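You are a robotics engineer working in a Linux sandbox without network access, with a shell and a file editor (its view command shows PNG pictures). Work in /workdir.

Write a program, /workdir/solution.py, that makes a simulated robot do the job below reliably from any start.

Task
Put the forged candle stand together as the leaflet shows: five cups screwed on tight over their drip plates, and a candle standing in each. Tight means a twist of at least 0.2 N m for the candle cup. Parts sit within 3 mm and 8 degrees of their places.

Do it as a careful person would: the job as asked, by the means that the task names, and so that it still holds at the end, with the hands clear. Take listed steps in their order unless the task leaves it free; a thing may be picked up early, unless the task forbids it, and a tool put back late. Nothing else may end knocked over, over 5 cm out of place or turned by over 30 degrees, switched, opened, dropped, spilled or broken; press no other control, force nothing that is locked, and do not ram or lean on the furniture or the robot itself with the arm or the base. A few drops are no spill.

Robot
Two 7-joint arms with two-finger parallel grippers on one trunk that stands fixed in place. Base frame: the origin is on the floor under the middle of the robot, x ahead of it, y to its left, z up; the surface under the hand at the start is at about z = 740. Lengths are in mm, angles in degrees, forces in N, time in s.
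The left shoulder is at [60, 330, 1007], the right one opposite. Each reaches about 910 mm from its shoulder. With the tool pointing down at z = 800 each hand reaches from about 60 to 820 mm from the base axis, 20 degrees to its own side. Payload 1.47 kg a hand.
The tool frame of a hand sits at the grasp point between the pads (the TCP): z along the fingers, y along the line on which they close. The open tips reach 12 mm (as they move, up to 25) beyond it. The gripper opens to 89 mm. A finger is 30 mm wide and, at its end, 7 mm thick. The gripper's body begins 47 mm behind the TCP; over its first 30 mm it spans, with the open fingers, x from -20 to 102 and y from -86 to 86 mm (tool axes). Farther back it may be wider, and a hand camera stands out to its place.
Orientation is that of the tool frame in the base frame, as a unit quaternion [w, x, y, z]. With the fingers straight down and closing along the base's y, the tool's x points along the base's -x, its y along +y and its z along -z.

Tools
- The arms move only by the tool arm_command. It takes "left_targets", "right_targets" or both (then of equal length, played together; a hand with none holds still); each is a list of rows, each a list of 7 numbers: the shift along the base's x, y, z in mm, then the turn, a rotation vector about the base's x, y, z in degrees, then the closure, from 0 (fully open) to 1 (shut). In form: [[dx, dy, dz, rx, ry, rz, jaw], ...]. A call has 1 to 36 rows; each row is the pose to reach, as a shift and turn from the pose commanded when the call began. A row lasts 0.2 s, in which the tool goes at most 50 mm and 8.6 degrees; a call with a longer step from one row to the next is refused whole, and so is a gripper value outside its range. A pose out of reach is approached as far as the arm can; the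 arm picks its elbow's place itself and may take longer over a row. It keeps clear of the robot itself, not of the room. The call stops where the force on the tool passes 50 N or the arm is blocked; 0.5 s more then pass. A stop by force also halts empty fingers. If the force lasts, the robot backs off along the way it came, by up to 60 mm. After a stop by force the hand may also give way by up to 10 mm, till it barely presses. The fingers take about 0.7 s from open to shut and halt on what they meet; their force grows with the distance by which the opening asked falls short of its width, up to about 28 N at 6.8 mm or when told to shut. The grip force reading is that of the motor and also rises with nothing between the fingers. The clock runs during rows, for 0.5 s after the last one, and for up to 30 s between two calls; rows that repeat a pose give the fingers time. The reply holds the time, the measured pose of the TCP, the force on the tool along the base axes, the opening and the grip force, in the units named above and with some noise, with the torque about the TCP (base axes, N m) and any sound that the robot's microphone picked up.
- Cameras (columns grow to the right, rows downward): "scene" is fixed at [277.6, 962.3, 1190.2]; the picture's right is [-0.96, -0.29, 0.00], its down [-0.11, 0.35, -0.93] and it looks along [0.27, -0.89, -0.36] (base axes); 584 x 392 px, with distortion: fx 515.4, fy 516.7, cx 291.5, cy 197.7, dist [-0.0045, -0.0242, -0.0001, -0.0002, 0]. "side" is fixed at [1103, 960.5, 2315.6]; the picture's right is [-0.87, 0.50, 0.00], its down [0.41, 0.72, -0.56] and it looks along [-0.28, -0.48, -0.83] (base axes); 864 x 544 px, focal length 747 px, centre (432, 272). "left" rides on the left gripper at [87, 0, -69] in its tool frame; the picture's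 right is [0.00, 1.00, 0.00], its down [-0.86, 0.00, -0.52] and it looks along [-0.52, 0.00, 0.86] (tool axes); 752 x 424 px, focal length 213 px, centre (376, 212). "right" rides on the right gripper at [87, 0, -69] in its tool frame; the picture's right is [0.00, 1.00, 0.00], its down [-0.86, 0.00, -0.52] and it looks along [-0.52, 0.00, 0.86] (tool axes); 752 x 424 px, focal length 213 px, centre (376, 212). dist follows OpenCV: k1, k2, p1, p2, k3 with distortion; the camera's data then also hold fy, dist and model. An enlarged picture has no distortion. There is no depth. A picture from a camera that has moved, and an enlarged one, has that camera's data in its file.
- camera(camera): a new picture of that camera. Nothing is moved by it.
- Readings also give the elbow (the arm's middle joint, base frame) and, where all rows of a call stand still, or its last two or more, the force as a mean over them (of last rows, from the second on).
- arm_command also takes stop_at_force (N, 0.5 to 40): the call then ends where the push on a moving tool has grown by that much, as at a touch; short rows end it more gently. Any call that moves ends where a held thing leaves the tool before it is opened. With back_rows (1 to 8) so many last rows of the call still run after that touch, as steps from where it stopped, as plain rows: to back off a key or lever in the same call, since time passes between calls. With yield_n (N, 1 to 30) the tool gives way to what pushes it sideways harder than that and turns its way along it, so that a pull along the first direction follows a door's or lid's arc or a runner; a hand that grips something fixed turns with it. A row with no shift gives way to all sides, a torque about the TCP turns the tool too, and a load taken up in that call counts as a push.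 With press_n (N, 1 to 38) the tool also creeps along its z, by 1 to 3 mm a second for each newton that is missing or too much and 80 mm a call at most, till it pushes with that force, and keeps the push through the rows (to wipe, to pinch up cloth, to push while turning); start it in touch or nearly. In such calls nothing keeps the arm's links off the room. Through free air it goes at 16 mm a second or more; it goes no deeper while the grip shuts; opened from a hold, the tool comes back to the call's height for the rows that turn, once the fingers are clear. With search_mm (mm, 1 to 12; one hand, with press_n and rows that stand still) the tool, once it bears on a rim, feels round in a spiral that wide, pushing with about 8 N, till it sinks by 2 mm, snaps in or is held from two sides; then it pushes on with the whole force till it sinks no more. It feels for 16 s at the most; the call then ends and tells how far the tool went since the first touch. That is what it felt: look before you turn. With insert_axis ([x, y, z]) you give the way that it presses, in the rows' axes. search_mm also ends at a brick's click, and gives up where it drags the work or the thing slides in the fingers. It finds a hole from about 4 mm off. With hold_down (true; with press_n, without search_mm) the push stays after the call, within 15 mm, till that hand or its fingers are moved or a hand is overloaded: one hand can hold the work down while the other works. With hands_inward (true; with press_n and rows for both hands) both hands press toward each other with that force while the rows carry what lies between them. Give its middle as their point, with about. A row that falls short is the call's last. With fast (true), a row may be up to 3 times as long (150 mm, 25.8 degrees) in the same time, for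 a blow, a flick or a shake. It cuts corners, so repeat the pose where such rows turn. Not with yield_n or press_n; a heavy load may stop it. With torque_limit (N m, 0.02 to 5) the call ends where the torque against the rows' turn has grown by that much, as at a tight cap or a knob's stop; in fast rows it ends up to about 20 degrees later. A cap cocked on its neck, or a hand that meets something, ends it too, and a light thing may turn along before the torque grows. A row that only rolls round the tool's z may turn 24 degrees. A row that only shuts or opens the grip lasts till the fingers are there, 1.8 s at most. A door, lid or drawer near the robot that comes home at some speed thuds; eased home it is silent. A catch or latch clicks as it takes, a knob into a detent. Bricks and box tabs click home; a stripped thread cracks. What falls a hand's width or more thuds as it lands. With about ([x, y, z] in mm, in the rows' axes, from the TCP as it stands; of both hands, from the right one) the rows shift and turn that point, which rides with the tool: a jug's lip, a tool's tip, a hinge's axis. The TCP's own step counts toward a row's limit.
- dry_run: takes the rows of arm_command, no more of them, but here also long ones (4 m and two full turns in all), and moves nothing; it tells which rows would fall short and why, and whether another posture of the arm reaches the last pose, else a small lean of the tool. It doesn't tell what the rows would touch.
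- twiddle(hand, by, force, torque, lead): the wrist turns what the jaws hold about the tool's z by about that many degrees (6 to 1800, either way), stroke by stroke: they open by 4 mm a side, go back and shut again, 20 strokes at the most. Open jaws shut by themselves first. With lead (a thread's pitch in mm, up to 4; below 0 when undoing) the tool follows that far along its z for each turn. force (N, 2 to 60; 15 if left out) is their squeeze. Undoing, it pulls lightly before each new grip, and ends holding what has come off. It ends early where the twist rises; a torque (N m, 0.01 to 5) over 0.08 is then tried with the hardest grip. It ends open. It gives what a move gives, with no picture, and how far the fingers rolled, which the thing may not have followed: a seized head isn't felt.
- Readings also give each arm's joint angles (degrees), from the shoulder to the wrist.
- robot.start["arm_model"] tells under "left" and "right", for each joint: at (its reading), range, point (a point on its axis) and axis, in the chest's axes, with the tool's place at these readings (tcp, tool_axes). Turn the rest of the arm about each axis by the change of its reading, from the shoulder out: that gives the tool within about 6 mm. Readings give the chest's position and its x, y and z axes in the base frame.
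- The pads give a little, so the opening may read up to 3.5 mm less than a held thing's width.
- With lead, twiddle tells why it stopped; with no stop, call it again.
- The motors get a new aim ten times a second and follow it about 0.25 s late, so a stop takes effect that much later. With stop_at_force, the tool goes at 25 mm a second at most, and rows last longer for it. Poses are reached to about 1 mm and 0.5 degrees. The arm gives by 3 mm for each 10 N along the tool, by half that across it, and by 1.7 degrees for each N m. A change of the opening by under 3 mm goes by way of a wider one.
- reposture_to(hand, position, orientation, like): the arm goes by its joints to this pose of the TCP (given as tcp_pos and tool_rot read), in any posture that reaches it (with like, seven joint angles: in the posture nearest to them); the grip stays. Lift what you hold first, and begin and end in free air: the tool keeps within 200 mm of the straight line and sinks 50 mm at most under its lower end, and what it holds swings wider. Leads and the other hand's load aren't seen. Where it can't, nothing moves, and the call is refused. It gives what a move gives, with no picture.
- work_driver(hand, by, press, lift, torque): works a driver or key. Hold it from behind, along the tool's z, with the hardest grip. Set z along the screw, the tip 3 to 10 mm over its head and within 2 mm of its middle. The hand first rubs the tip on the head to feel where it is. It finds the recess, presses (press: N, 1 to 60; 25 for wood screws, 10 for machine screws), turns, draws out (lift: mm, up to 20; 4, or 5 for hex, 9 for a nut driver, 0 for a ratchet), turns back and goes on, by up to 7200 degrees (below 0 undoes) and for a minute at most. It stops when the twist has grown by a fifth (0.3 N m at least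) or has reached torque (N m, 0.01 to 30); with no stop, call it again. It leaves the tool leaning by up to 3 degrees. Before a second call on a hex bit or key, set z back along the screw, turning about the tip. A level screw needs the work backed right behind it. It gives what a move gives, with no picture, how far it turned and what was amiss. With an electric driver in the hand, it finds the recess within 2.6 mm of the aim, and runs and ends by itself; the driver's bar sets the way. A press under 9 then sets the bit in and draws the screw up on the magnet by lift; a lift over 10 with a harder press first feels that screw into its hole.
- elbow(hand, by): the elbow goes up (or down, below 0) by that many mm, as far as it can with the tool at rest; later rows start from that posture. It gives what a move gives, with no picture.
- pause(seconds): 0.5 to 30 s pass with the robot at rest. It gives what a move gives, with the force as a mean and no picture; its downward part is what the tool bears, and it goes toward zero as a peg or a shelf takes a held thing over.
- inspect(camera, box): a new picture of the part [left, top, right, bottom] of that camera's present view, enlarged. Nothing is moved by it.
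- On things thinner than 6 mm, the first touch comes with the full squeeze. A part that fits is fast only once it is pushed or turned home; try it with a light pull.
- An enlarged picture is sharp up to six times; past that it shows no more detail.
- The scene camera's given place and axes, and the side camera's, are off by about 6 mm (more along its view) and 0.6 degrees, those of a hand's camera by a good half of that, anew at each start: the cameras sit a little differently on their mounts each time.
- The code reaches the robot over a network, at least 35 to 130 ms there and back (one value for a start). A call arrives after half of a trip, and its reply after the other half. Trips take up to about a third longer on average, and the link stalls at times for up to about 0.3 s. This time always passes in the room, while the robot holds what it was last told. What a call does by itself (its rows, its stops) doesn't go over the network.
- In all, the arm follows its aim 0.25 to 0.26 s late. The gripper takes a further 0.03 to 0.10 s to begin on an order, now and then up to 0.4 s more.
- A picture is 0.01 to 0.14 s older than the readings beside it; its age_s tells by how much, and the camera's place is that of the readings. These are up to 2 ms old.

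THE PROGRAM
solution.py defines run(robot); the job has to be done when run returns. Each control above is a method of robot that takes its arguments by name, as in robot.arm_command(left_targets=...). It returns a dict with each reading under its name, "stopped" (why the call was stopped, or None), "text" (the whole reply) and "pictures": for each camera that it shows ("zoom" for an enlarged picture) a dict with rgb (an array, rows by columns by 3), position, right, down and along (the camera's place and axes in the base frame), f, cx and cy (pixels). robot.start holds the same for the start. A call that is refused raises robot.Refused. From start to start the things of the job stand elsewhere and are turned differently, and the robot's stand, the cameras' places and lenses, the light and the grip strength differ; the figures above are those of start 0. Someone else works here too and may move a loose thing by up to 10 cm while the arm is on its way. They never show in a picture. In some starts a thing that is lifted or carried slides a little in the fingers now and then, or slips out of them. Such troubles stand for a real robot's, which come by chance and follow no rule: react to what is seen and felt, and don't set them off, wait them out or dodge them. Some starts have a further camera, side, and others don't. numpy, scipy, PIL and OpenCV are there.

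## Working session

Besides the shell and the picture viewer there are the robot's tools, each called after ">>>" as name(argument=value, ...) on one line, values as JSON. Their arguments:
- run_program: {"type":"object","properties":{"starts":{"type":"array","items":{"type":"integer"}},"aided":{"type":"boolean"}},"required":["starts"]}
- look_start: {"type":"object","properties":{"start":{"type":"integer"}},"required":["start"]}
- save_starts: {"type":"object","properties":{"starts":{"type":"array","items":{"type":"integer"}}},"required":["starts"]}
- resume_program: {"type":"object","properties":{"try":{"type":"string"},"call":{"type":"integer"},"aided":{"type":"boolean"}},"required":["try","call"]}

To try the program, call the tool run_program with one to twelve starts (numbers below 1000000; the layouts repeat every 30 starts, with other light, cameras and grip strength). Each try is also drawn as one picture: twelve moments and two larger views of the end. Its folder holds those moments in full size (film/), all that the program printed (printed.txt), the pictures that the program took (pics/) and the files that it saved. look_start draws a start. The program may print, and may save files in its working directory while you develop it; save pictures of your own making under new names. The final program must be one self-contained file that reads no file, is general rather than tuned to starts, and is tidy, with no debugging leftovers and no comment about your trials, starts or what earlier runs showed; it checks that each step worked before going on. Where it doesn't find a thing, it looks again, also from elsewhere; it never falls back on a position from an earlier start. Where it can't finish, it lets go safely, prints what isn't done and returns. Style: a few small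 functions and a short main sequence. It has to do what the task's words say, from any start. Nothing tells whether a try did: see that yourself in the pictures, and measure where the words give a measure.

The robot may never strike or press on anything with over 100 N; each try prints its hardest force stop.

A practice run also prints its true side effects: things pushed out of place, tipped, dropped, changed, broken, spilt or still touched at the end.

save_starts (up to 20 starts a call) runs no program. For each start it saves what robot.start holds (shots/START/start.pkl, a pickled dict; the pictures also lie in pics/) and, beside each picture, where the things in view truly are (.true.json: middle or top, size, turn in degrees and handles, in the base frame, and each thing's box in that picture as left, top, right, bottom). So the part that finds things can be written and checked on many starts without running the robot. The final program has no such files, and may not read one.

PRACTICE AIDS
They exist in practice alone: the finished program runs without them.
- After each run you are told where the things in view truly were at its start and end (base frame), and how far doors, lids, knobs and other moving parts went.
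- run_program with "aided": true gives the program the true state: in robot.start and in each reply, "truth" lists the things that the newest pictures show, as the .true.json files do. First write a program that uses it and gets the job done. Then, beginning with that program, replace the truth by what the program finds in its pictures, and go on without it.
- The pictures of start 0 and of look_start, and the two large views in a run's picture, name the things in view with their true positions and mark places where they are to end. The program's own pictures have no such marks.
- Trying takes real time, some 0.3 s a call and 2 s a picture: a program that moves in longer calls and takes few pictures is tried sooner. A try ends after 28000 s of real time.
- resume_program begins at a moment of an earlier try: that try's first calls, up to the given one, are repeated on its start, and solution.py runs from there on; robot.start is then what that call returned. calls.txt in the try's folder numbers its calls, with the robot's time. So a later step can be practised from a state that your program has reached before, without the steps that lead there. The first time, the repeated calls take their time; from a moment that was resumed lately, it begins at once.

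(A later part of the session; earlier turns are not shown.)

View /workdir/runs/003_start0/pics/008_zoom.png

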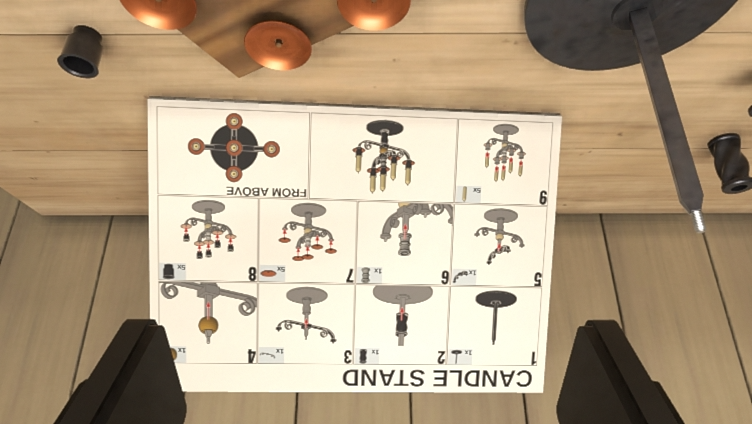

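View /workdir/runs/003_start0/pics/004_zoom.png

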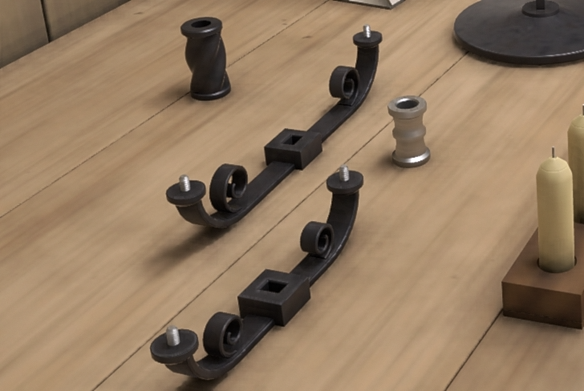

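View /workdir/runs/003_start0/pics/003_zoom.png

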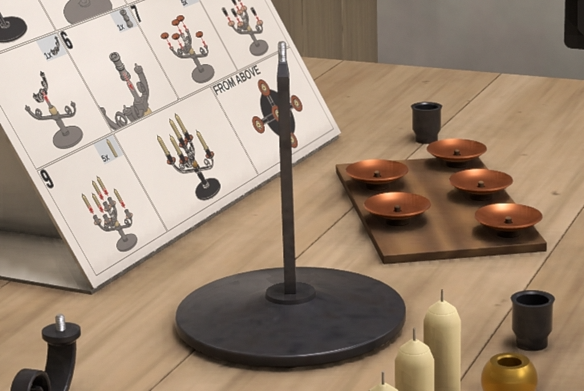

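View /workdir/runs/003_start0/pics/005_zoom.png

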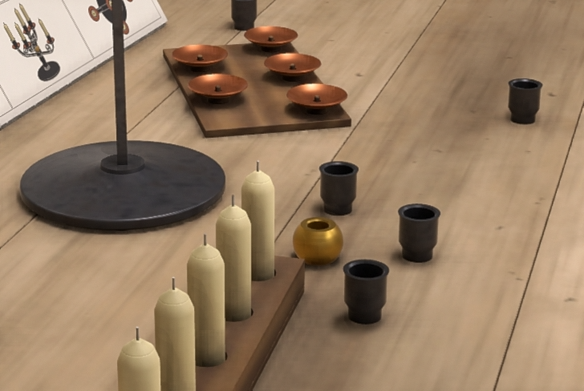

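```bash
cd /workdir; cat > solution.py <<'E'
import numpy as np, cv2
def run(robot):
    rows=[[17*k*(1),0,-0*k,0,-3.5*k,0,0] for k in range(1,11)]
    r=robot.arm_command(right_targets=rows)
    r=robot.camera(camera='right')
    for y in (150,210,270):
      for x in (250,330,410):
        robot.inspect(camera='right', box=[x,y,x+125,y+70])
E
```

```text
(no output)
```

>>> run_program(starts=[0])

```text
start 0: the program ran to its end; ended at 4 s after 11 calls; force stops 0; side effects: none; picture: runs/004_start0/film.png
truly, at the start (base frame, mm): candle stand foot middle [687.0, 2.0, 840.0], turned -68.0 degrees; twisted sleeve middle [898.0, 204.0, 771.0], turned 28.0 degrees; long scrolled arm middle [771.0, 278.0, 768.0], turned -87.0 degrees; brass collar middle [511.0, 71.0, 753.0], turned -136.0 degrees; short scrolled arm middle [679.0, 440.0, 765.0], turned 91.0 degrees; bright spindle middle [688.0, 252.0, 763.0], turned 15.0 degrees; drip plate middle [585.0, -196.0, 760.0], turned -60.0 degrees; candle middle [521.0, 377.0, 791.0], turned -88.0 degrees; drip plate middle [631.0, -274.0, 760.0], turned -60.0 degrees; candle middle [523.0, 321.0, 791.0], turned -88.0 degrees; drip plate middle [676.0, -351.0, 760.0], turned -60.0 degrees; candle middle [525.0, 265.0, 791.0], turned -88.0 degrees; drip plate middle [677.0, -195.0, 760.0], turned -60.0 degrees; candle middle [527.0, 209.0, 791.0], turned -88.0 degrees; drip plate middle [722.0, -272.0, 760.0], turned -60.0 degrees; candle middle [529.0, 153.0, 791.0], turned -88.0 degrees
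truly, at the end (base frame, mm): candle stand foot middle [687.0, 2.0, 840.0], turned -68.0 degrees; twisted sleeve middle [898.0, 204.0, 771.0], turned 28.0 degrees; long scrolled arm middle [771.0, 278.0, 768.0], turned -87.0 degrees; brass collar middle [511.0, 71.0, 753.0], turned -136.0 degrees; short scrolled arm middle [679.0, 440.0, 765.0], turned 91.0 degrees; bright spindle middle [688.0, 252.0, 763.0], turned 15.0 degrees; drip plate middle [585.0, -196.0, 760.0], turned -60.0 degrees; candle middle [521.0, 377.0, 791.0], turned -88.0 degrees; drip plate middle [631.0, -274.0, 760.0], turned -60.0 degrees; candle middle [523.0, 321.0, 791.0], turned -88.0 degrees; drip plate middle [676.0, -351.0, 760.0], turned -60.0 degrees; candle middle [525.0, 265.0, 791.0], turned -88.0 degrees; drip plate middle [677.0, -195.0, 760.0], turned -60.0 degrees; candle middle [527.0, 209.0, 791.0], turned -88.0 degrees; drip plate middle [722.0, -272.0, 760.0], turned -60.0 degrees; candle middle [529.0, 153.0, 791.0], turned -88.0 degrees
```

```bash
cd /workdir; cat > /tmp/m.py <<'E'
import cv2,numpy as np,json,glob
F=213.3*6
W=np.zeros((424*6,752*6,3),np.uint8)
for f in sorted(glob.glob('runs/004_start0/pics/*zoom.png')):
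    j=json.load(open(f[:-3]+'json')); im=cv2.imread(f)
    s=F/j['f']
    M=np.array([[s,0,376*6-j['cx']*s],[0,s,212*6-j['cy']*s]])
    w=cv2.warpAffine(im,M,(752*6,424*6)); m=cv2.warpAffine(np.ones(im.shape[:2],np.uint8),M,(752*6,424*6),flags=0)
    m=cv2.erode(m,np.ones((5,5)))
    W[m>0]=w[m>0]
ys,xs=np.nonzero(W.sum(2))
cv2.imwrite('/tmp/leaf.png',W[ys.min():ys.max(),xs.min():xs.max()][::-1,::-1])
E
python3 /tmp/m.py
```

```text
(no output)
```

View /tmp/leaf.png

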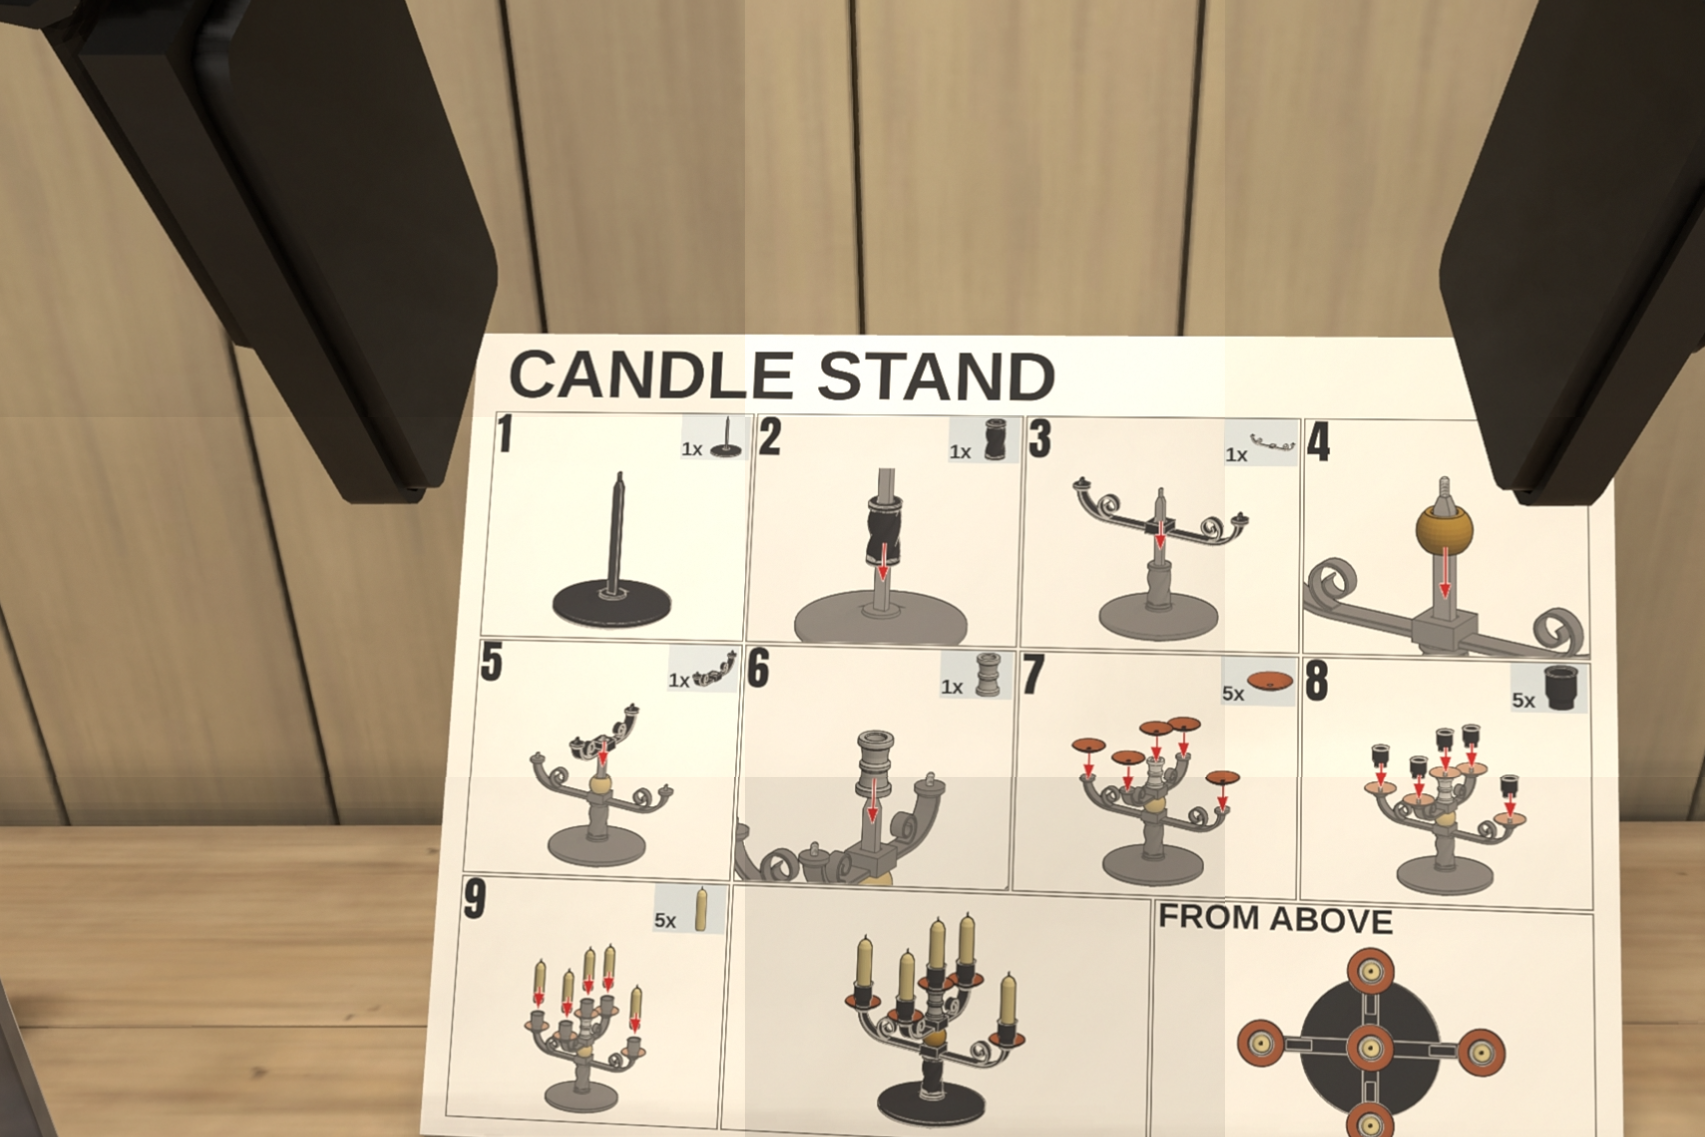

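```bash
cd /workdir; mkdir -p dev; cat > dev/data.py <<'E'
import json,glob,pickle,os
import numpy as np, cv2
def truth(s):
    th={}
    for f in sorted(glob.glob(f'/workdir/shots/{s}/pics/*.true.json')):
        for t in json.load(open(f))['things']:
            th[(t['name'],tuple(t['centre']))]=t
    return [th[k] for k in sorted(th)]
def start(s):
    return pickle.load(open(f'/workdir/shots/{s}/start.pkl','rb'))
def project(p,X):
    d=np.asarray(X,float)-p['position']
    z=d@p['along']; x=d@p['right']/z; y=d@p['down']/z
    if 'dist' in p:
        k1,k2,p1,p2,k3=p['dist']; r2=x*x+y*y; g=1+k1*r2+k2*r2*r2+k3*r2**3
        x,y=x*g+2*p1*x*y+p2*(r2+2*x*x),y*g+p1*(r2+2*y*y)+2*p2*x*y
    return np.stack([p['f']*x+p['cx'],p.get('fy',p['f'])*y+p['cy']],-1),z
def ortho(p,z=740,x0=150,x1=1250,y0=-800,y1=800,res=2):
    xs=np.arange(x1,x0,-res); ys=np.arange(y1,y0,-res)
    X=np.stack(list(np.meshgrid(xs,ys,indexing='ij'))+[np.full((len(xs),len(ys)),z)],-1)
    uv,zz=project(p,X); uv[zz<1]=-5
    return cv2.remap(p['rgb'],uv[...,0].astype('f4'),uv[...,1].astype('f4'),cv2.INTER_LINEAR)
E
cat > /tmp/a.py <<'E'
import sys; sys.path.insert(0,'/workdir/dev')
from data import *
names=set()
for s in range(30):
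    T=truth(s); names|={(t['name'],tuple(t['size'])) for t in T}
    o=[]
    for t in T:
        if t['name'] in('candle','drip plate'): continue
        c=t['centre']; o.append(f"{t['name'].split()[0][:5]}({c[0]:.0f},{c[1]:.0f}) r{np.hypot(c[0]-60,c[1]-330):.0f}"+(f" y{t['yaw']:.0f}" if 'arm' in t['name'] or 'foot' in t['name'] else ''))
    pl=[np.hypot(t['centre'][0]-60,t['centre'][1]+330) for t in T if t['name']=='drip plate']
    print(s,len(T),' | '.join(o), 'plates max r %.0f'%max(pl))
print(names)
for name,rng in (('a',range(0,15)),('b',range(15,30))):
    ims=[]
    for s in rng:
        d=start(s)
        im=ortho(d['pictures']['side'],res=2.6)[:,:,::-1].copy()
        for sy in(330,-330): cv2.circle(im,(int((800-sy)/2.6),int((1250-60)/2.6)),int(715/2.6),(255,0,0),1)
        cv2.putText(im,str(s),(5,25),0,0.9,(0,255,255),2)
        ims.append(im)
    rows=[np.hstack(ims[i:i+3]) for i in range(0,len(ims),3)]
    cv2.imwrite(f'/tmp/side_{name}.png',np.vstack(rows))
E
python3 /tmp/a.py
```

```text
0 16 brass(511,71) r520 | brigh(688,252) r633 | candl(687,2) r708 y-68 | long(771,278) r713 y-87 | short(679,440) r629 y91 | twist(898,204) r847 plates max r 665
1 16 brass(604,325) r544 | brigh(639,199) r594 | candl(791,110) r763 y-178 | long(937,344) r877 y-43 | short(740,350) r680 y-91 | twist(498,43) r524 plates max r 724
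2 16 brass(611,312) r551 | brigh(487,239) r437 | candl(652,157) r617 y94 | long(902,215) r850 y-152 | short(687,453) r639 y-92 | twist(674,590) r667 plates max r 759
3 16 brass(537,508) r509 | brigh(700,306) r640 | candl(687,111) r664 y35 | long(886,373) r827 y-17 | short(899,193) r850 y-62 | twist(599,603) r604 plates max r 733
4 16 brass(395,363) r337 | brigh(821,253) r765 | candl(653,112) r632 y-164 | long(765,380) r707 y-89 | short(706,438) r655 y-89 | twist(646,412) r592 plates max r 724
5 16 brass(459,340) r399 | brigh(687,403) r631 | candl(676,1) r698 y144 | long(866,119) r833 y97 | short(676,259) r620 y58 | twist(503,-44) r580 plates max r 728
6 16 brass(584,85) r578 | brigh(445,348) r385 | candl(754,64) r743 y-180 | long(822,335) r762 y180 | short(647,490) r608 y89 | twist(768,248) r713 plates max r 686
7 16 brass(610,189) r568 | brigh(593,504) r561 | candl(586,27) r607 y167 | long(826,263) r769 y91 | short(659,374) r601 y119 | twist(744,49) r739 plates max r 586
8 16 brass(512,80) r517 | brigh(647,226) r596 | candl(704,-42) r744 y18 | long(698,418) r644 y-97 | short(814,180) r769 y-76 | twist(536,-39) r602 plates max r 709
9 16 brass(522,-73) r613 | brigh(664,331) r604 | candl(737,-33) r768 y-91 | long(814,260) r757 y115 | short(563,339) r503 y-110 | twist(703,152) r667 plates max r 612
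10 16 brass(670,36) r677 | brigh(587,465) r544 | candl(440,169) r413 y9 | long(773,442) r722 y-94 | short(686,407) r631 y77 | twist(840,432) r787 plates max r 741
11 16 brass(477,160) r450 | brigh(493,394) r438 | candl(454,-36) r538 y-153 | long(814,277) r756 y-101 | short(680,327) r620 y-106 | twist(761,64) r750 plates max r 636
12 16 brass(533,48) r551 | brigh(884,140) r846 | candl(700,20) r711 y-143 | long(759,311) r699 y-93 | short(704,365) r645 y-89 | twist(521,225) r473 plates max r 646
13 16 brass(448,521) r432 | brigh(729,366) r670 | candl(647,151) r614 y-87 | long(696,588) r686 y80 | short(793,125) r761 y83 | twist(451,295) r393 plates max r 734
14 16 brass(762,432) r709 | brigh(341,174) r321 | candl(684,-4) r708 y176 | long(715,236) r662 y103 | short(910,363) r851 y-115 | twist(524,128) r506 plates max r 715
15 16 brass(747,186) r702 | brigh(889,151) r848 | candl(680,-9) r707 y71 | long(718,352) r658 y12 | short(707,485) r665 y-170 | twist(559,189) r519 plates max r 741
16 16 brass(678,203) r631 | brigh(545,393) r489 | candl(502,154) r476 y-175 | long(705,429) r653 y88 | short(819,201) r770 y-97 | twist(572,-26) r624 plates max r 715
17 16 brass(754,229) r701 | brigh(784,296) r725 | candl(622,75) r617 y-87 | long(905,206) r854 y57 | short(658,372) r599 y-9 | twist(672,-122) r761 plates max r 718
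18 16 brass(694,470) r649 | brigh(484,216) r439 | candl(686,176) r645 y-80 | long(807,431) r754 y-63 | short(451,489) r422 y-100 | twist(670,339) r610 plates max r 748
19 16 brass(731,219) r680 | brigh(640,513) r608 | candl(739,-21) r764 y-79 | long(850,117) r818 y-179 | short(768,439) r716 y62 | twist(511,47) r532 plates max r 712
20 16 brass(381,131) r378 | brigh(670,197) r624 | candl(801,124) r769 y-81 | long(938,307) r878 y158 | short(617,364) r558 y80 | twist(436,87) r448 plates max r 713
21 16 brass(483,58) r503 | brigh(832,95) r807 | candl(628,19) r648 y163 | long(890,301) r831 y109 | short(673,396) r617 y80 | twist(783,186) r737 plates max r 686
22 16 brass(909,209) r858 | brigh(403,348) r343 | candl(628,50) r633 y137 | long(748,352) r688 y-91 | short(692,327) r632 y-87 | twist(586,528) r562 plates max r 650
23 16 brass(418,349) r359 | brigh(705,7) r721 | candl(510,-155) r662 y-12 | long(873,-12) r882 y-154 | short(687,235) r634 y89 | twist(759,232) r706 plates max r 699
24 16 brass(619,124) r596 | brigh(366,222) r324 | candl(701,-93) r768 y120 | long(900,106) r869 y114 | short(661,307) r601 y-102 | twist(590,340) r530 plates max r 693
25 16 brass(766,271) r708 | brigh(610,314) r550 | candl(611,6) r639 y82 | long(864,96) r837 y-54 | short(705,281) r647 y-90 | twist(839,266) r782 plates max r 719
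26 16 brass(591,14) r618 | brigh(420,363) r362 | candl(723,71) r712 y-175 | long(932,311) r872 y131 | short(727,299) r668 y-101 | twist(631,-111) r721 plates max r 750
27 16 brass(858,190) r810 | brigh(635,501) r600 | candl(708,38) r711 y-74 | long(770,357) r711 y-86 | short(585,278) r528 y-119 | twist(569,86) r564 plates max r 704
28 16 brass(544,370) r486 | brigh(737,64) r727 | candl(616,-55) r676 y177 | long(838,258) r781 y-79 | short(693,435) r642 y-125 | twist(552,107) r540 plates max r 697
29 16 brass(580,103) r567 | brigh(872,388) r814 | candl(722,-5) r742 y-171 | long(762,368) r703 y-97 | short(686,327) r626 y-82 | twist(515,392) r459 plates max r 688
{('drip plate', (50.0, 50.0, 8.0)), ('bright spindle', (24.0, 24.0, 46.0)), ('twisted sleeve', (30.0, 30.0, 62.0)), ('brass collar', (33.0, 33.0, 26.0)), ('long scrolled arm', (274.0, 30.0, 56.0)), ('candle', (21.0, 21.0, 92.0)), ('short scrolled arm', (200.0, 30.0, 50.0)), ('candle stand foot', (160.0, 160.0, 201.0))}
```

View /tmp/side_a.png

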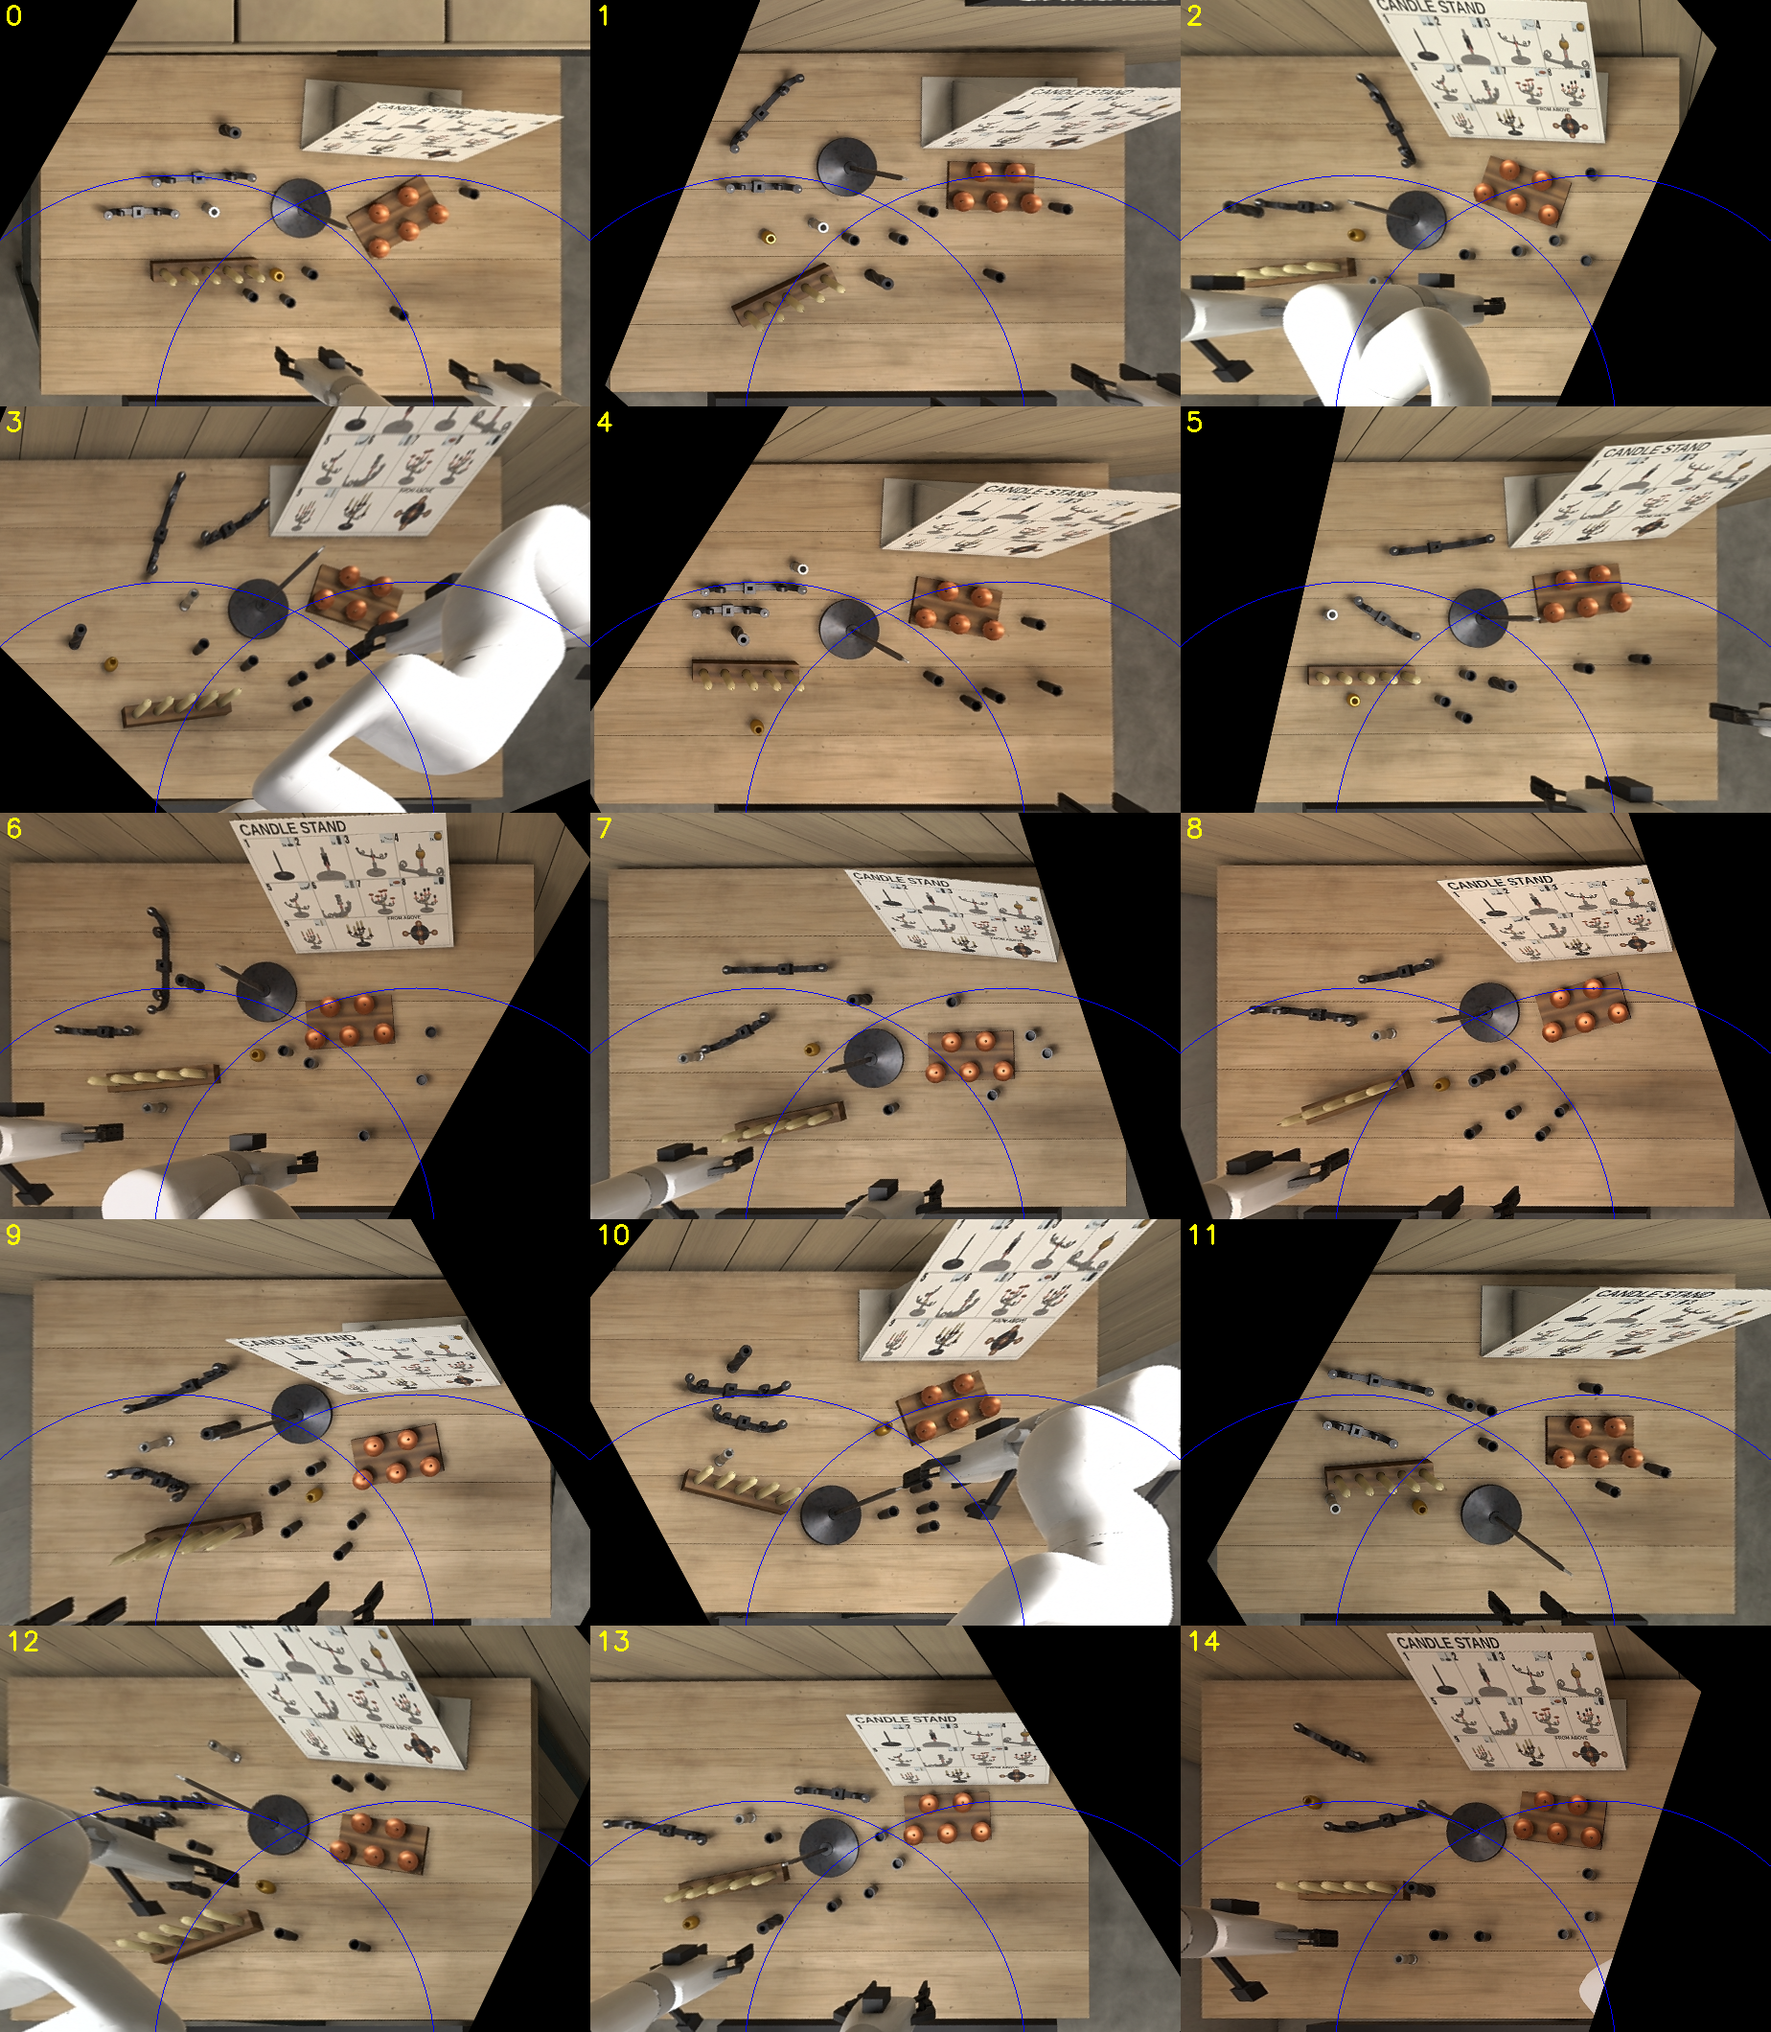

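View /tmp/side_b.png

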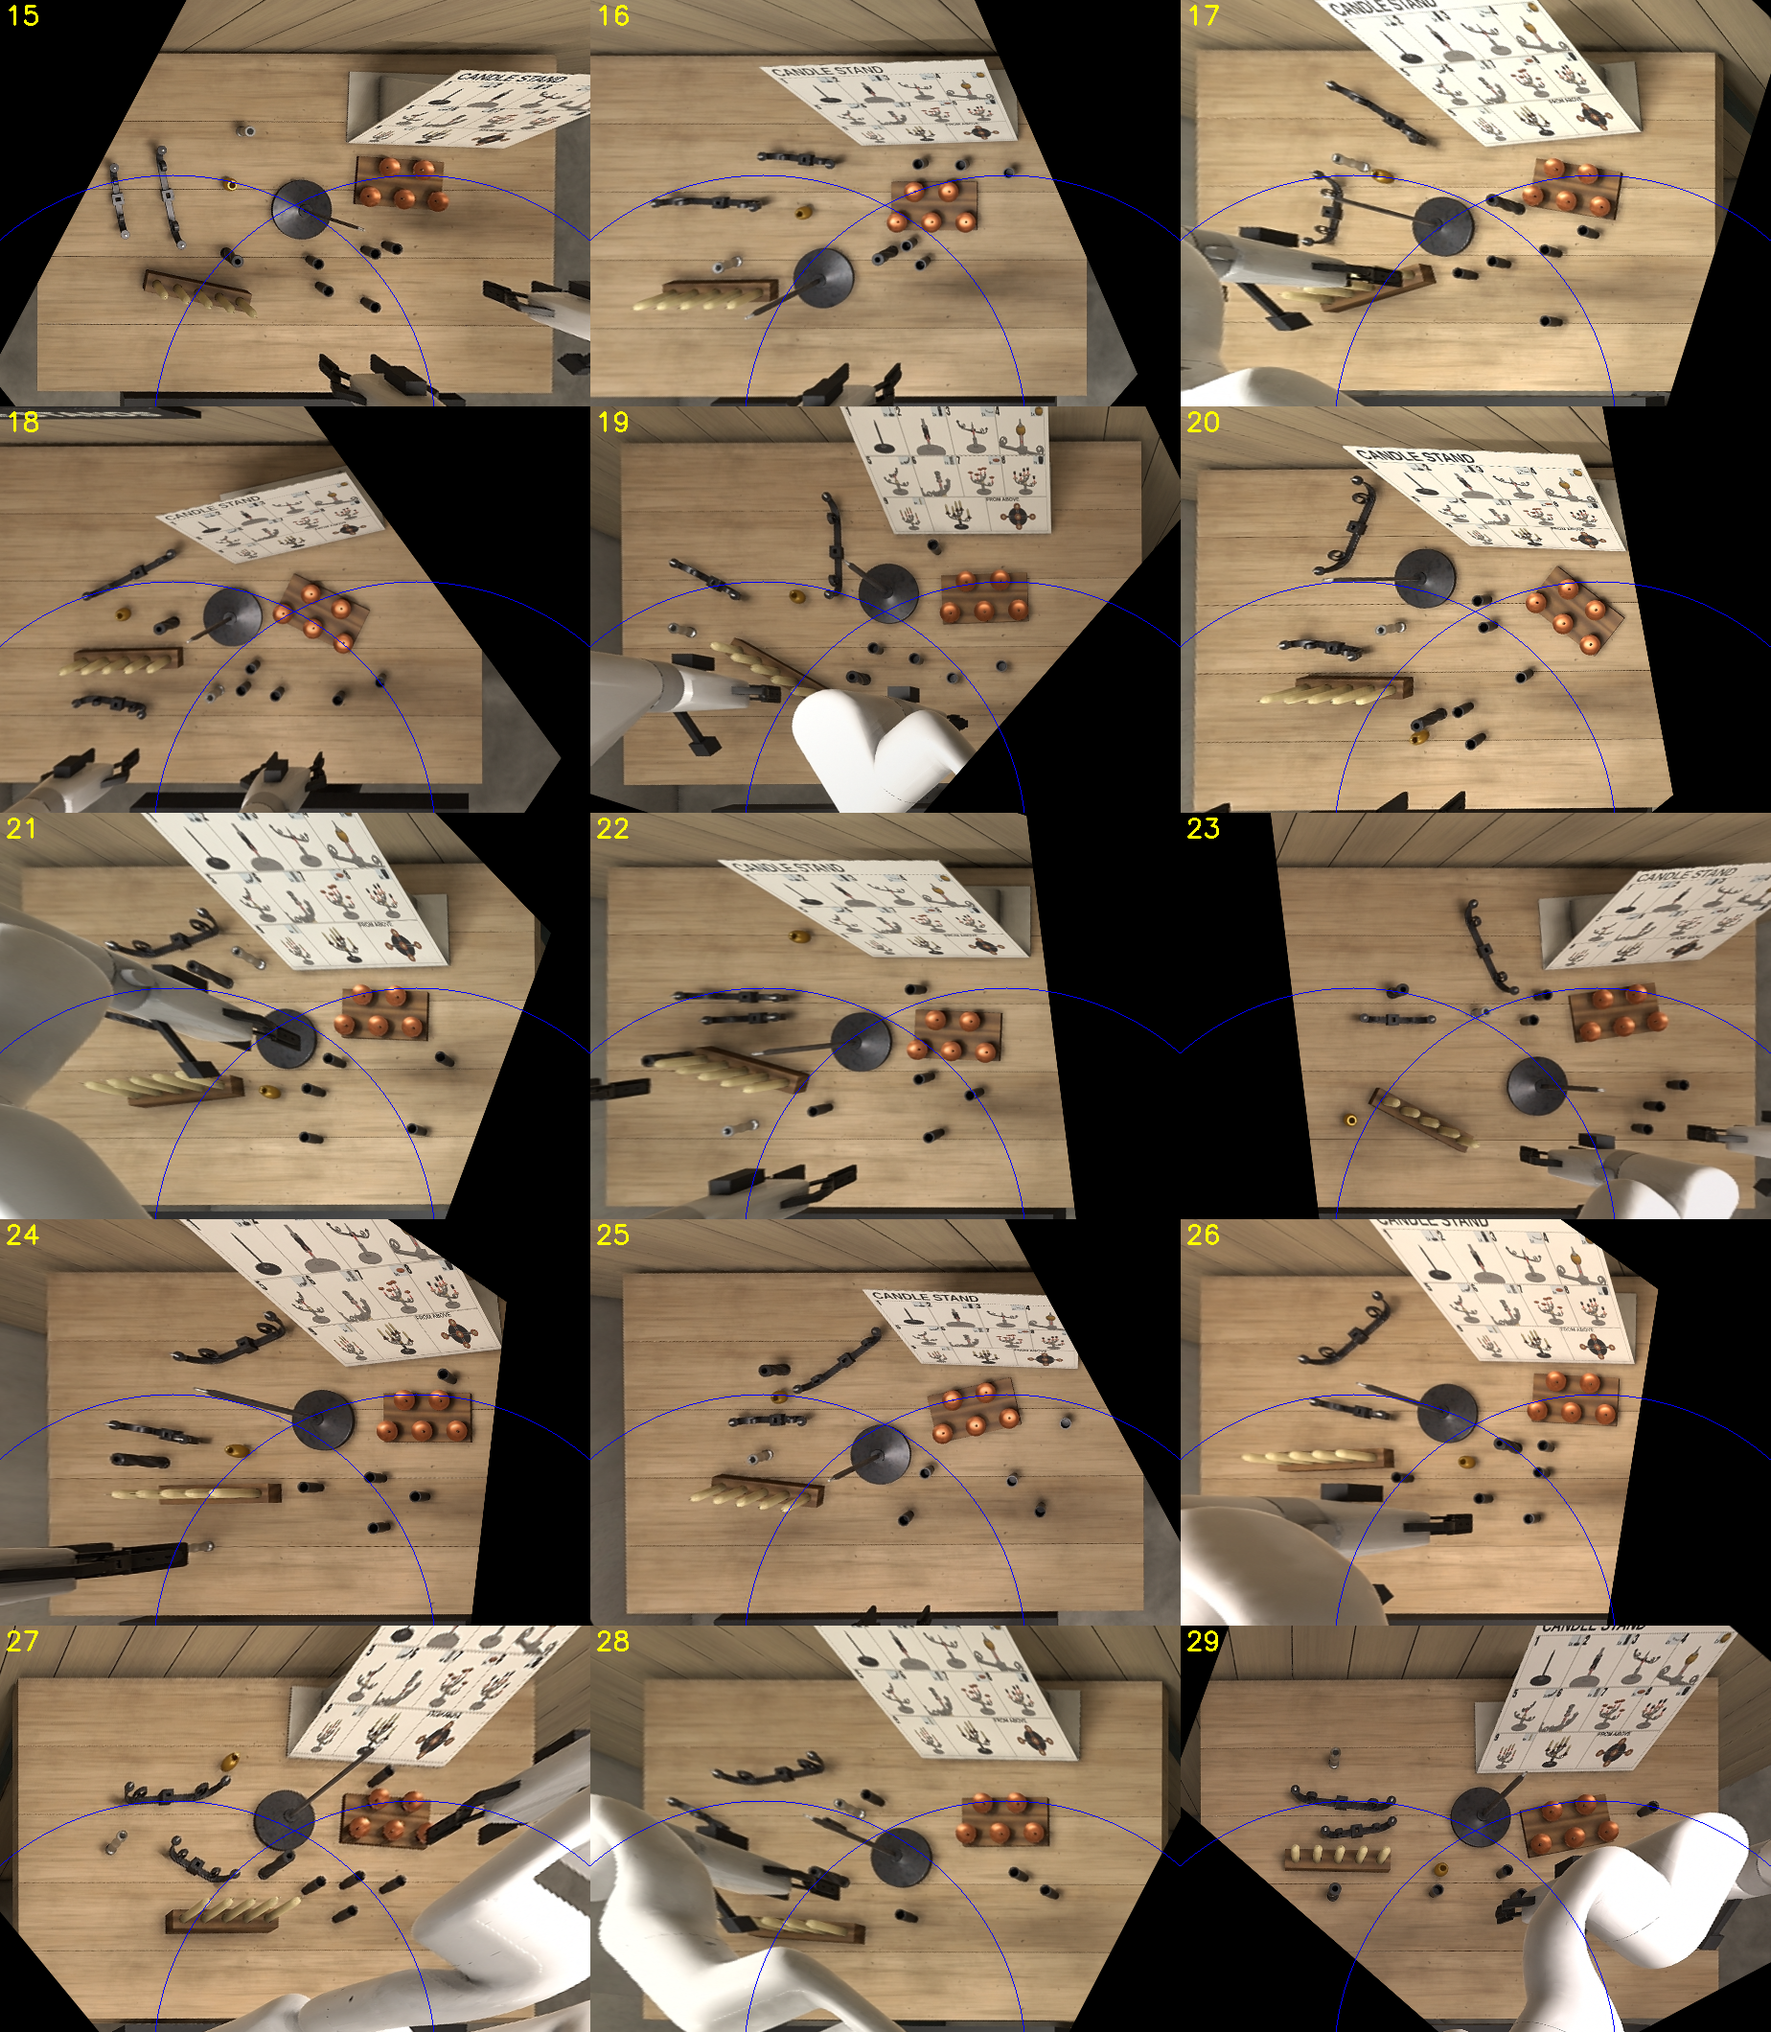

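```bash
cd /workdir; cat > dev/base.py <<'E'
import numpy as np, cv2, pickle
from scipy.spatial.transform import Rotation as Rot
SH={'left':np.array([60.,330,1007]),'right':np.array([60.,-330,1007])}
def ori(yaw,tilt=0.):
    """tool down, camera side toward yaw; tilt>0 points fingers toward yaw (camera on top)"""
    return (Rot.from_euler('z',yaw,degrees=True)*Rot.from_euler('y',-tilt,degrees=True)).as_matrix()@np.diag([1.,-1,-1])
def quat(q): return Rot.from_quat([q[1],q[2],q[3],q[0]]).as_matrix()
class Arm:
    def __init__(s,robot,side):
        s.robot=robot; s.side=side; s.read(robot.start); s.jaw=1-s.width/89 if s.width>88 else 1.0; s.jaw=max(0,s.jaw)
        s.cp=s.p.copy(); s.cR=s.R.copy()
    def read(s,r):
        k=s.side+'_'
        s.r=r; s.p=np.array(r[k+'tcp_pos']); s.R=quat(r[k+'tool_rot']); s.width=r[k+'grip_width']; s.F=np.array(r[k+'contact_force']); s.T=np.array(r[k+'wrist_torque']); s.q=np.array(r[k+'joint angles']); s.ff=r[k+'finger_force']
    def call(s,rows,**kw):
        r=s.robot.arm_command(**{s.side+'_targets':[[float(v) for v in x] for x in rows]},**kw); s.read(r); return r
    def move(s,p=None,R=None,jaw=None,step=45,turn=8,via=None,hold=0,fromcmd=False,**kw):
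        p0,R0=(s.cp,s.cR) if fromcmd else (s.p,s.R)
        p=p0 if p is None else np.array(p,float); R=R0 if R is None else R
        if jaw is not None: s.jaw=jaw
        rv=Rot.from_matrix(R@R0.T).as_rotvec(degrees=True); a=np.linalg.norm(rv)
        if via and rv[2]*via<0: rv=rv/a*(a-360); a=360-a
        n=int(max(1,np.ceil(np.linalg.norm(p-p0)/step),np.ceil(a/turn)))
        rows=[[*((p-p0)*k/n),*(rv*k/n),s.jaw] for k in range(1,n+1)]
        rows+=rows[-1:]*hold
        r=s.call(rows,**kw); s.cp,s.cR=p,R
        e=s.p-p; ea=Rot.from_matrix(s.R@R.T).as_rotvec(degrees=True)
        print(f"[{r['clock']:.1f}] {s.side} move n={n} to {np.round(p,1)} err {np.round(e,2)} {np.round(ea,2)} w={s.width} ff={s.ff} F={s.F} T={s.T} q={np.round(s.q)} stop={r['stopped']}", extra(r))
        return r
    def grip(s,w,**kw):
        s.jaw=float(np.clip(1-w/89,0,1)); r=s.call([[0,0,0,0,0,0,s.jaw]],**kw)
        print(f"[{r['clock']:.1f}] {s.side} grip {w} -> w={s.width} ff={s.ff} p={s.p} F={s.F} T={s.T}",extra(r)); return r
def extra(r):
    return ' | '.join(l for l in r['text'].split('\n') if not l.startswith(('left_','right_','chest','clock')) and 'joints allow' not in l)
CAMP=np.array([87.,0,-69]); CAMR=np.array([[0,1,0],[-.8557,0,-.5175],[-.5175,0,.8557]])
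def zoom(robot,arm,X,half,cam=None):
    """enlarged picture round point X with half-height half mm"""
    d=CAMR@(arm.R.T@(np.array(X,float)-arm.p)-CAMP); u=376+213.3*d[0]/d[2]; v=212+213.3*d[1]/d[2]
    h=max(35.5,213.3*half/d[2]*1.1); w=h*752/424
    u=np.clip(u,w,752-w); v=np.clip(v,h,424-h)
    return robot.inspect(camera=arm.side,box=[int(u-w),int(v-h),int(u+w),int(v+h)])['pictures']['zoom']
E
cat > solution.py <<'E'
import sys,os,time; sys.path.insert(0,'/workdir/dev')
from base import *
def run(robot):
    print(os.getcwd())
    L=Arm(robot,'left'); R=Arm(robot,'right')
    L.move([450,250,1020],ori(0),via=1)
    R.move([450,-250,1020],ori(0),via=-1)
    robot.camera(camera='left'); robot.camera(camera='right')
    robot.inspect(camera='scene',box=[190,0,400,190])
    robot.inspect(camera='side',box=[440,120,620,260])
    L.move([600,300,900],ori(0,30))
    robot.camera(camera='left')
    zoom(robot,L,[688,252,770],35)
    zoom(robot,L,[771,278,750],35)
    zoom(robot,L,[777,156,770],45)
    zoom(robot,L,[765,400,770],45)
    zoom(robot,L,[679,440,750],35)
    zoom(robot,L,[898,204,770],40)
    L.move([560,60,1020],ori(-20,30))
    robot.camera(camera='left')
    zoom(robot,L,[687,2,930],25)
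    L.move([450,300,1020],ori(0,0))
    R.move([600,-230,860],ori(0,15))
    robot.camera(camera='right')
    zoom(robot,R,[585,-196,760],30)
    zoom(robot,R,[677,-195,760],30)
    R.move([450,0,860],ori(45,15))
    robot.camera(camera='right')
    zoom(robot,R,[511,71,760],30)
    zoom(robot,R,[515,-10,760],30)
    robot.camera(camera='scene')
E
```

```text
(no output)
```

>>> run_program(starts=[0], aided=true)

```text
start 0: the program ran to its end; ended at 21 s after 27 calls; force stops 0; side effects: none; picture: runs/005_start0/film.png
truly, at the start (base frame, mm): candle stand foot middle [687.0, 2.0, 840.0], turned -68.0 degrees; twisted sleeve middle [898.0, 204.0, 771.0], turned 28.0 degrees; long scrolled arm middle [771.0, 278.0, 768.0], turned -87.0 degrees; brass collar middle [511.0, 71.0, 753.0], turned -136.0 degrees; short scrolled arm middle [679.0, 440.0, 765.0], turned 91.0 degrees; bright spindle middle [688.0, 252.0, 763.0], turned 15.0 degrees; drip plate middle [585.0, -196.0, 760.0], turned -60.0 degrees; candle middle [521.0, 377.0, 791.0], turned -88.0 degrees; drip plate middle [631.0, -274.0, 760.0], turned -60.0 degrees; candle middle [523.0, 321.0, 791.0], turned -88.0 degrees; drip plate middle [676.0, -351.0, 760.0], turned -60.0 degrees; candle middle [525.0, 265.0, 791.0], turned -88.0 degrees; drip plate middle [677.0, -195.0, 760.0], turned -60.0 degrees; candle middle [527.0, 209.0, 791.0], turned -88.0 degrees; drip plate middle [722.0, -272.0, 760.0], turned -60.0 degrees; candle middle [529.0, 153.0, 791.0], turned -88.0 degrees
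truly, at the end (base frame, mm): candle stand foot middle [687.0, 2.0, 840.0], turned -68.0 degrees; twisted sleeve middle [898.0, 204.0, 771.0], turned 28.0 degrees; long scrolled arm middle [771.0, 278.0, 768.0], turned -87.0 degrees; brass collar middle [511.0, 71.0, 753.0], turned -136.0 degrees; short scrolled arm middle [679.0, 440.0, 765.0], turned 91.0 degrees; bright spindle middle [688.0, 252.0, 763.0], turned 15.0 degrees; drip plate middle [585.0, -196.0, 760.0], turned -60.0 degrees; candle middle [521.0, 377.0, 791.0], turned -88.0 degrees; drip plate middle [631.0, -274.0, 760.0], turned -60.0 degrees; candle middle [523.0, 321.0, 791.0], turned -88.0 degrees; drip plate middle [676.0, -351.0, 760.0], turned -60.0 degrees; candle middle [525.0, 265.0, 791.0], turned -88.0 degrees; drip plate middle [677.0, -195.0, 760.0], turned -60.0 degrees; candle middle [527.0, 209.0, 791.0], turned -88.0 degrees; drip plate middle [722.0, -272.0, 760.0], turned -60.0 degrees; candle middle [529.0, 153.0, 791.0], turned -88.0 degrees
/workdir/runs/005_start0
[5.2] left move n=23 to [ 450.  250. 1020.] err [-0.1  0.6 -0.1] [0.11 0.11 0.  ] w=88.7 ff=0.0 F=[-0.1 -0.3  0. ] T=[ 0.    0.   -0.01] q=[ 13. -15.  -1. 124.  -0.  71.  12.] stop=None 
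[10.4] right move n=23 to [ 450. -250. 1020.] err [ 0.8 -0.3 -0.2] [0.23 0.11 0.23] w=89.0 ff=0.1 F=[ 0.5 -1.   0.4] T=[-0.01  0.02 -0.02] q=[ 43. -18. -28. 124.  -8.  72.  19.] stop=None 
[12.5] left move n=5 to [600. 300. 900.] err [-0.8 -0.4  0.2] [-0.14  0.09  0.08] w=88.7 ff=0.2 F=[-0.3 -0.2 -0.5] T=[0.   0.02 0.01] q=[  8.   5.  -5. 136.  -6.   9.   9.] stop=None 
[15.1] left move n=7 to [ 560.   60. 1020.] err [1.  0.6 0.4] [-0.05 -0.27 -0.04] w=88.7 ff=0.1 F=[0.1 0.3 0.7] T=[-0.03  0.04 -0.02] q=[ 21.  -2.   8. 122.  -9.  30.  16.] stop=None 
[17.1] left move n=6 to [ 450.  300. 1020.] err [-0.9 -0.6 -0.3] [-0.34 -0.11  0.11] w=88.7 ff=0.1 F=[ 0.4 -0.2  0.1] T=[ 0.   -0.02  0.  ] q=[ 13. -17.  -8. 126.  -2.  71.   6.] stop=None 
[18.7] right move n=5 to [ 600. -230.  860.] err [-0.6  0.5  0.1] [-0.18  0.07 -0.37] w=89.0 ff=0.1 F=[ 0.2 -0.3 -0.2] T=[-0.03  0.06 -0.03] q=[ 42.  17. -31. 123.  10.  29.   5.] stop=None 
[20.9] right move n=7 to [450.   0. 860.] err [-0.7 -1.  -0.3] [ 0.05 -0.42  0.07] w=89.0 ff=0.1 F=[-0.4 -0.2 -0.2] T=[0.05 0.01 0.03] q=[ 53.   8. -13. 132.   6.  25. -10.] stop=None
```

```bash
cd /workdir; cat > dev/mont.py <<'E'
import sys,glob,cv2,numpy as np,os
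# mont.py run cols scale ids...
run=sys.argv[1]; cols=int(sys.argv[2]); sc=float(sys.argv[3]); ids=sys.argv[4:]
d=glob.glob(f'/workdir/runs/{run}*')[0]
fs=[]
for i in ids:
    if '-' in i and i[0].isdigit():
        a,b=map(int,i.split('-')); fs+=[f for k in range(a,b+1) for f in sorted(glob.glob(f'{d}/pics/{k:03d}_*.png'))]
    elif i.isdigit(): fs+=sorted(glob.glob(f'{d}/pics/{int(i):03d}_*.png'))
    else: fs+=sorted(glob.glob(f'{d}/{i}'))
W,H=int(752*sc),int(424*sc); ims=[]
g=float(os.environ.get('G',1))
for f in fs:
    im=cv2.imread(f); s=min(W/im.shape[1],H/im.shape[0]); im=cv2.resize(im,None,fx=s,fy=s,interpolation=cv2.INTER_AREA if s<1 else cv2.INTER_CUBIC)
    if g!=1: im=(255*(im/255.)**g).astype(np.uint8)
    c=np.zeros((H,W,3),np.uint8); c[:min(H,im.shape[0]),:min(W,im.shape[1])]=im[:H,:W]; cv2.putText(c,os.path.basename(f)[:-4],(3,15),0,0.5,(0,255,255),1); ims.append(c)
while len(ims)%cols: ims.append(np.zeros((H,W,3),np.uint8))
cv2.imwrite('/tmp/m.png',np.vstack([np.hstack(ims[i:i+cols]) for i in range(0,len(ims),cols)]))
E
G=0.7 python3 dev/mont.py 005 3 0.85 3-27
```

```text
(no output)
```

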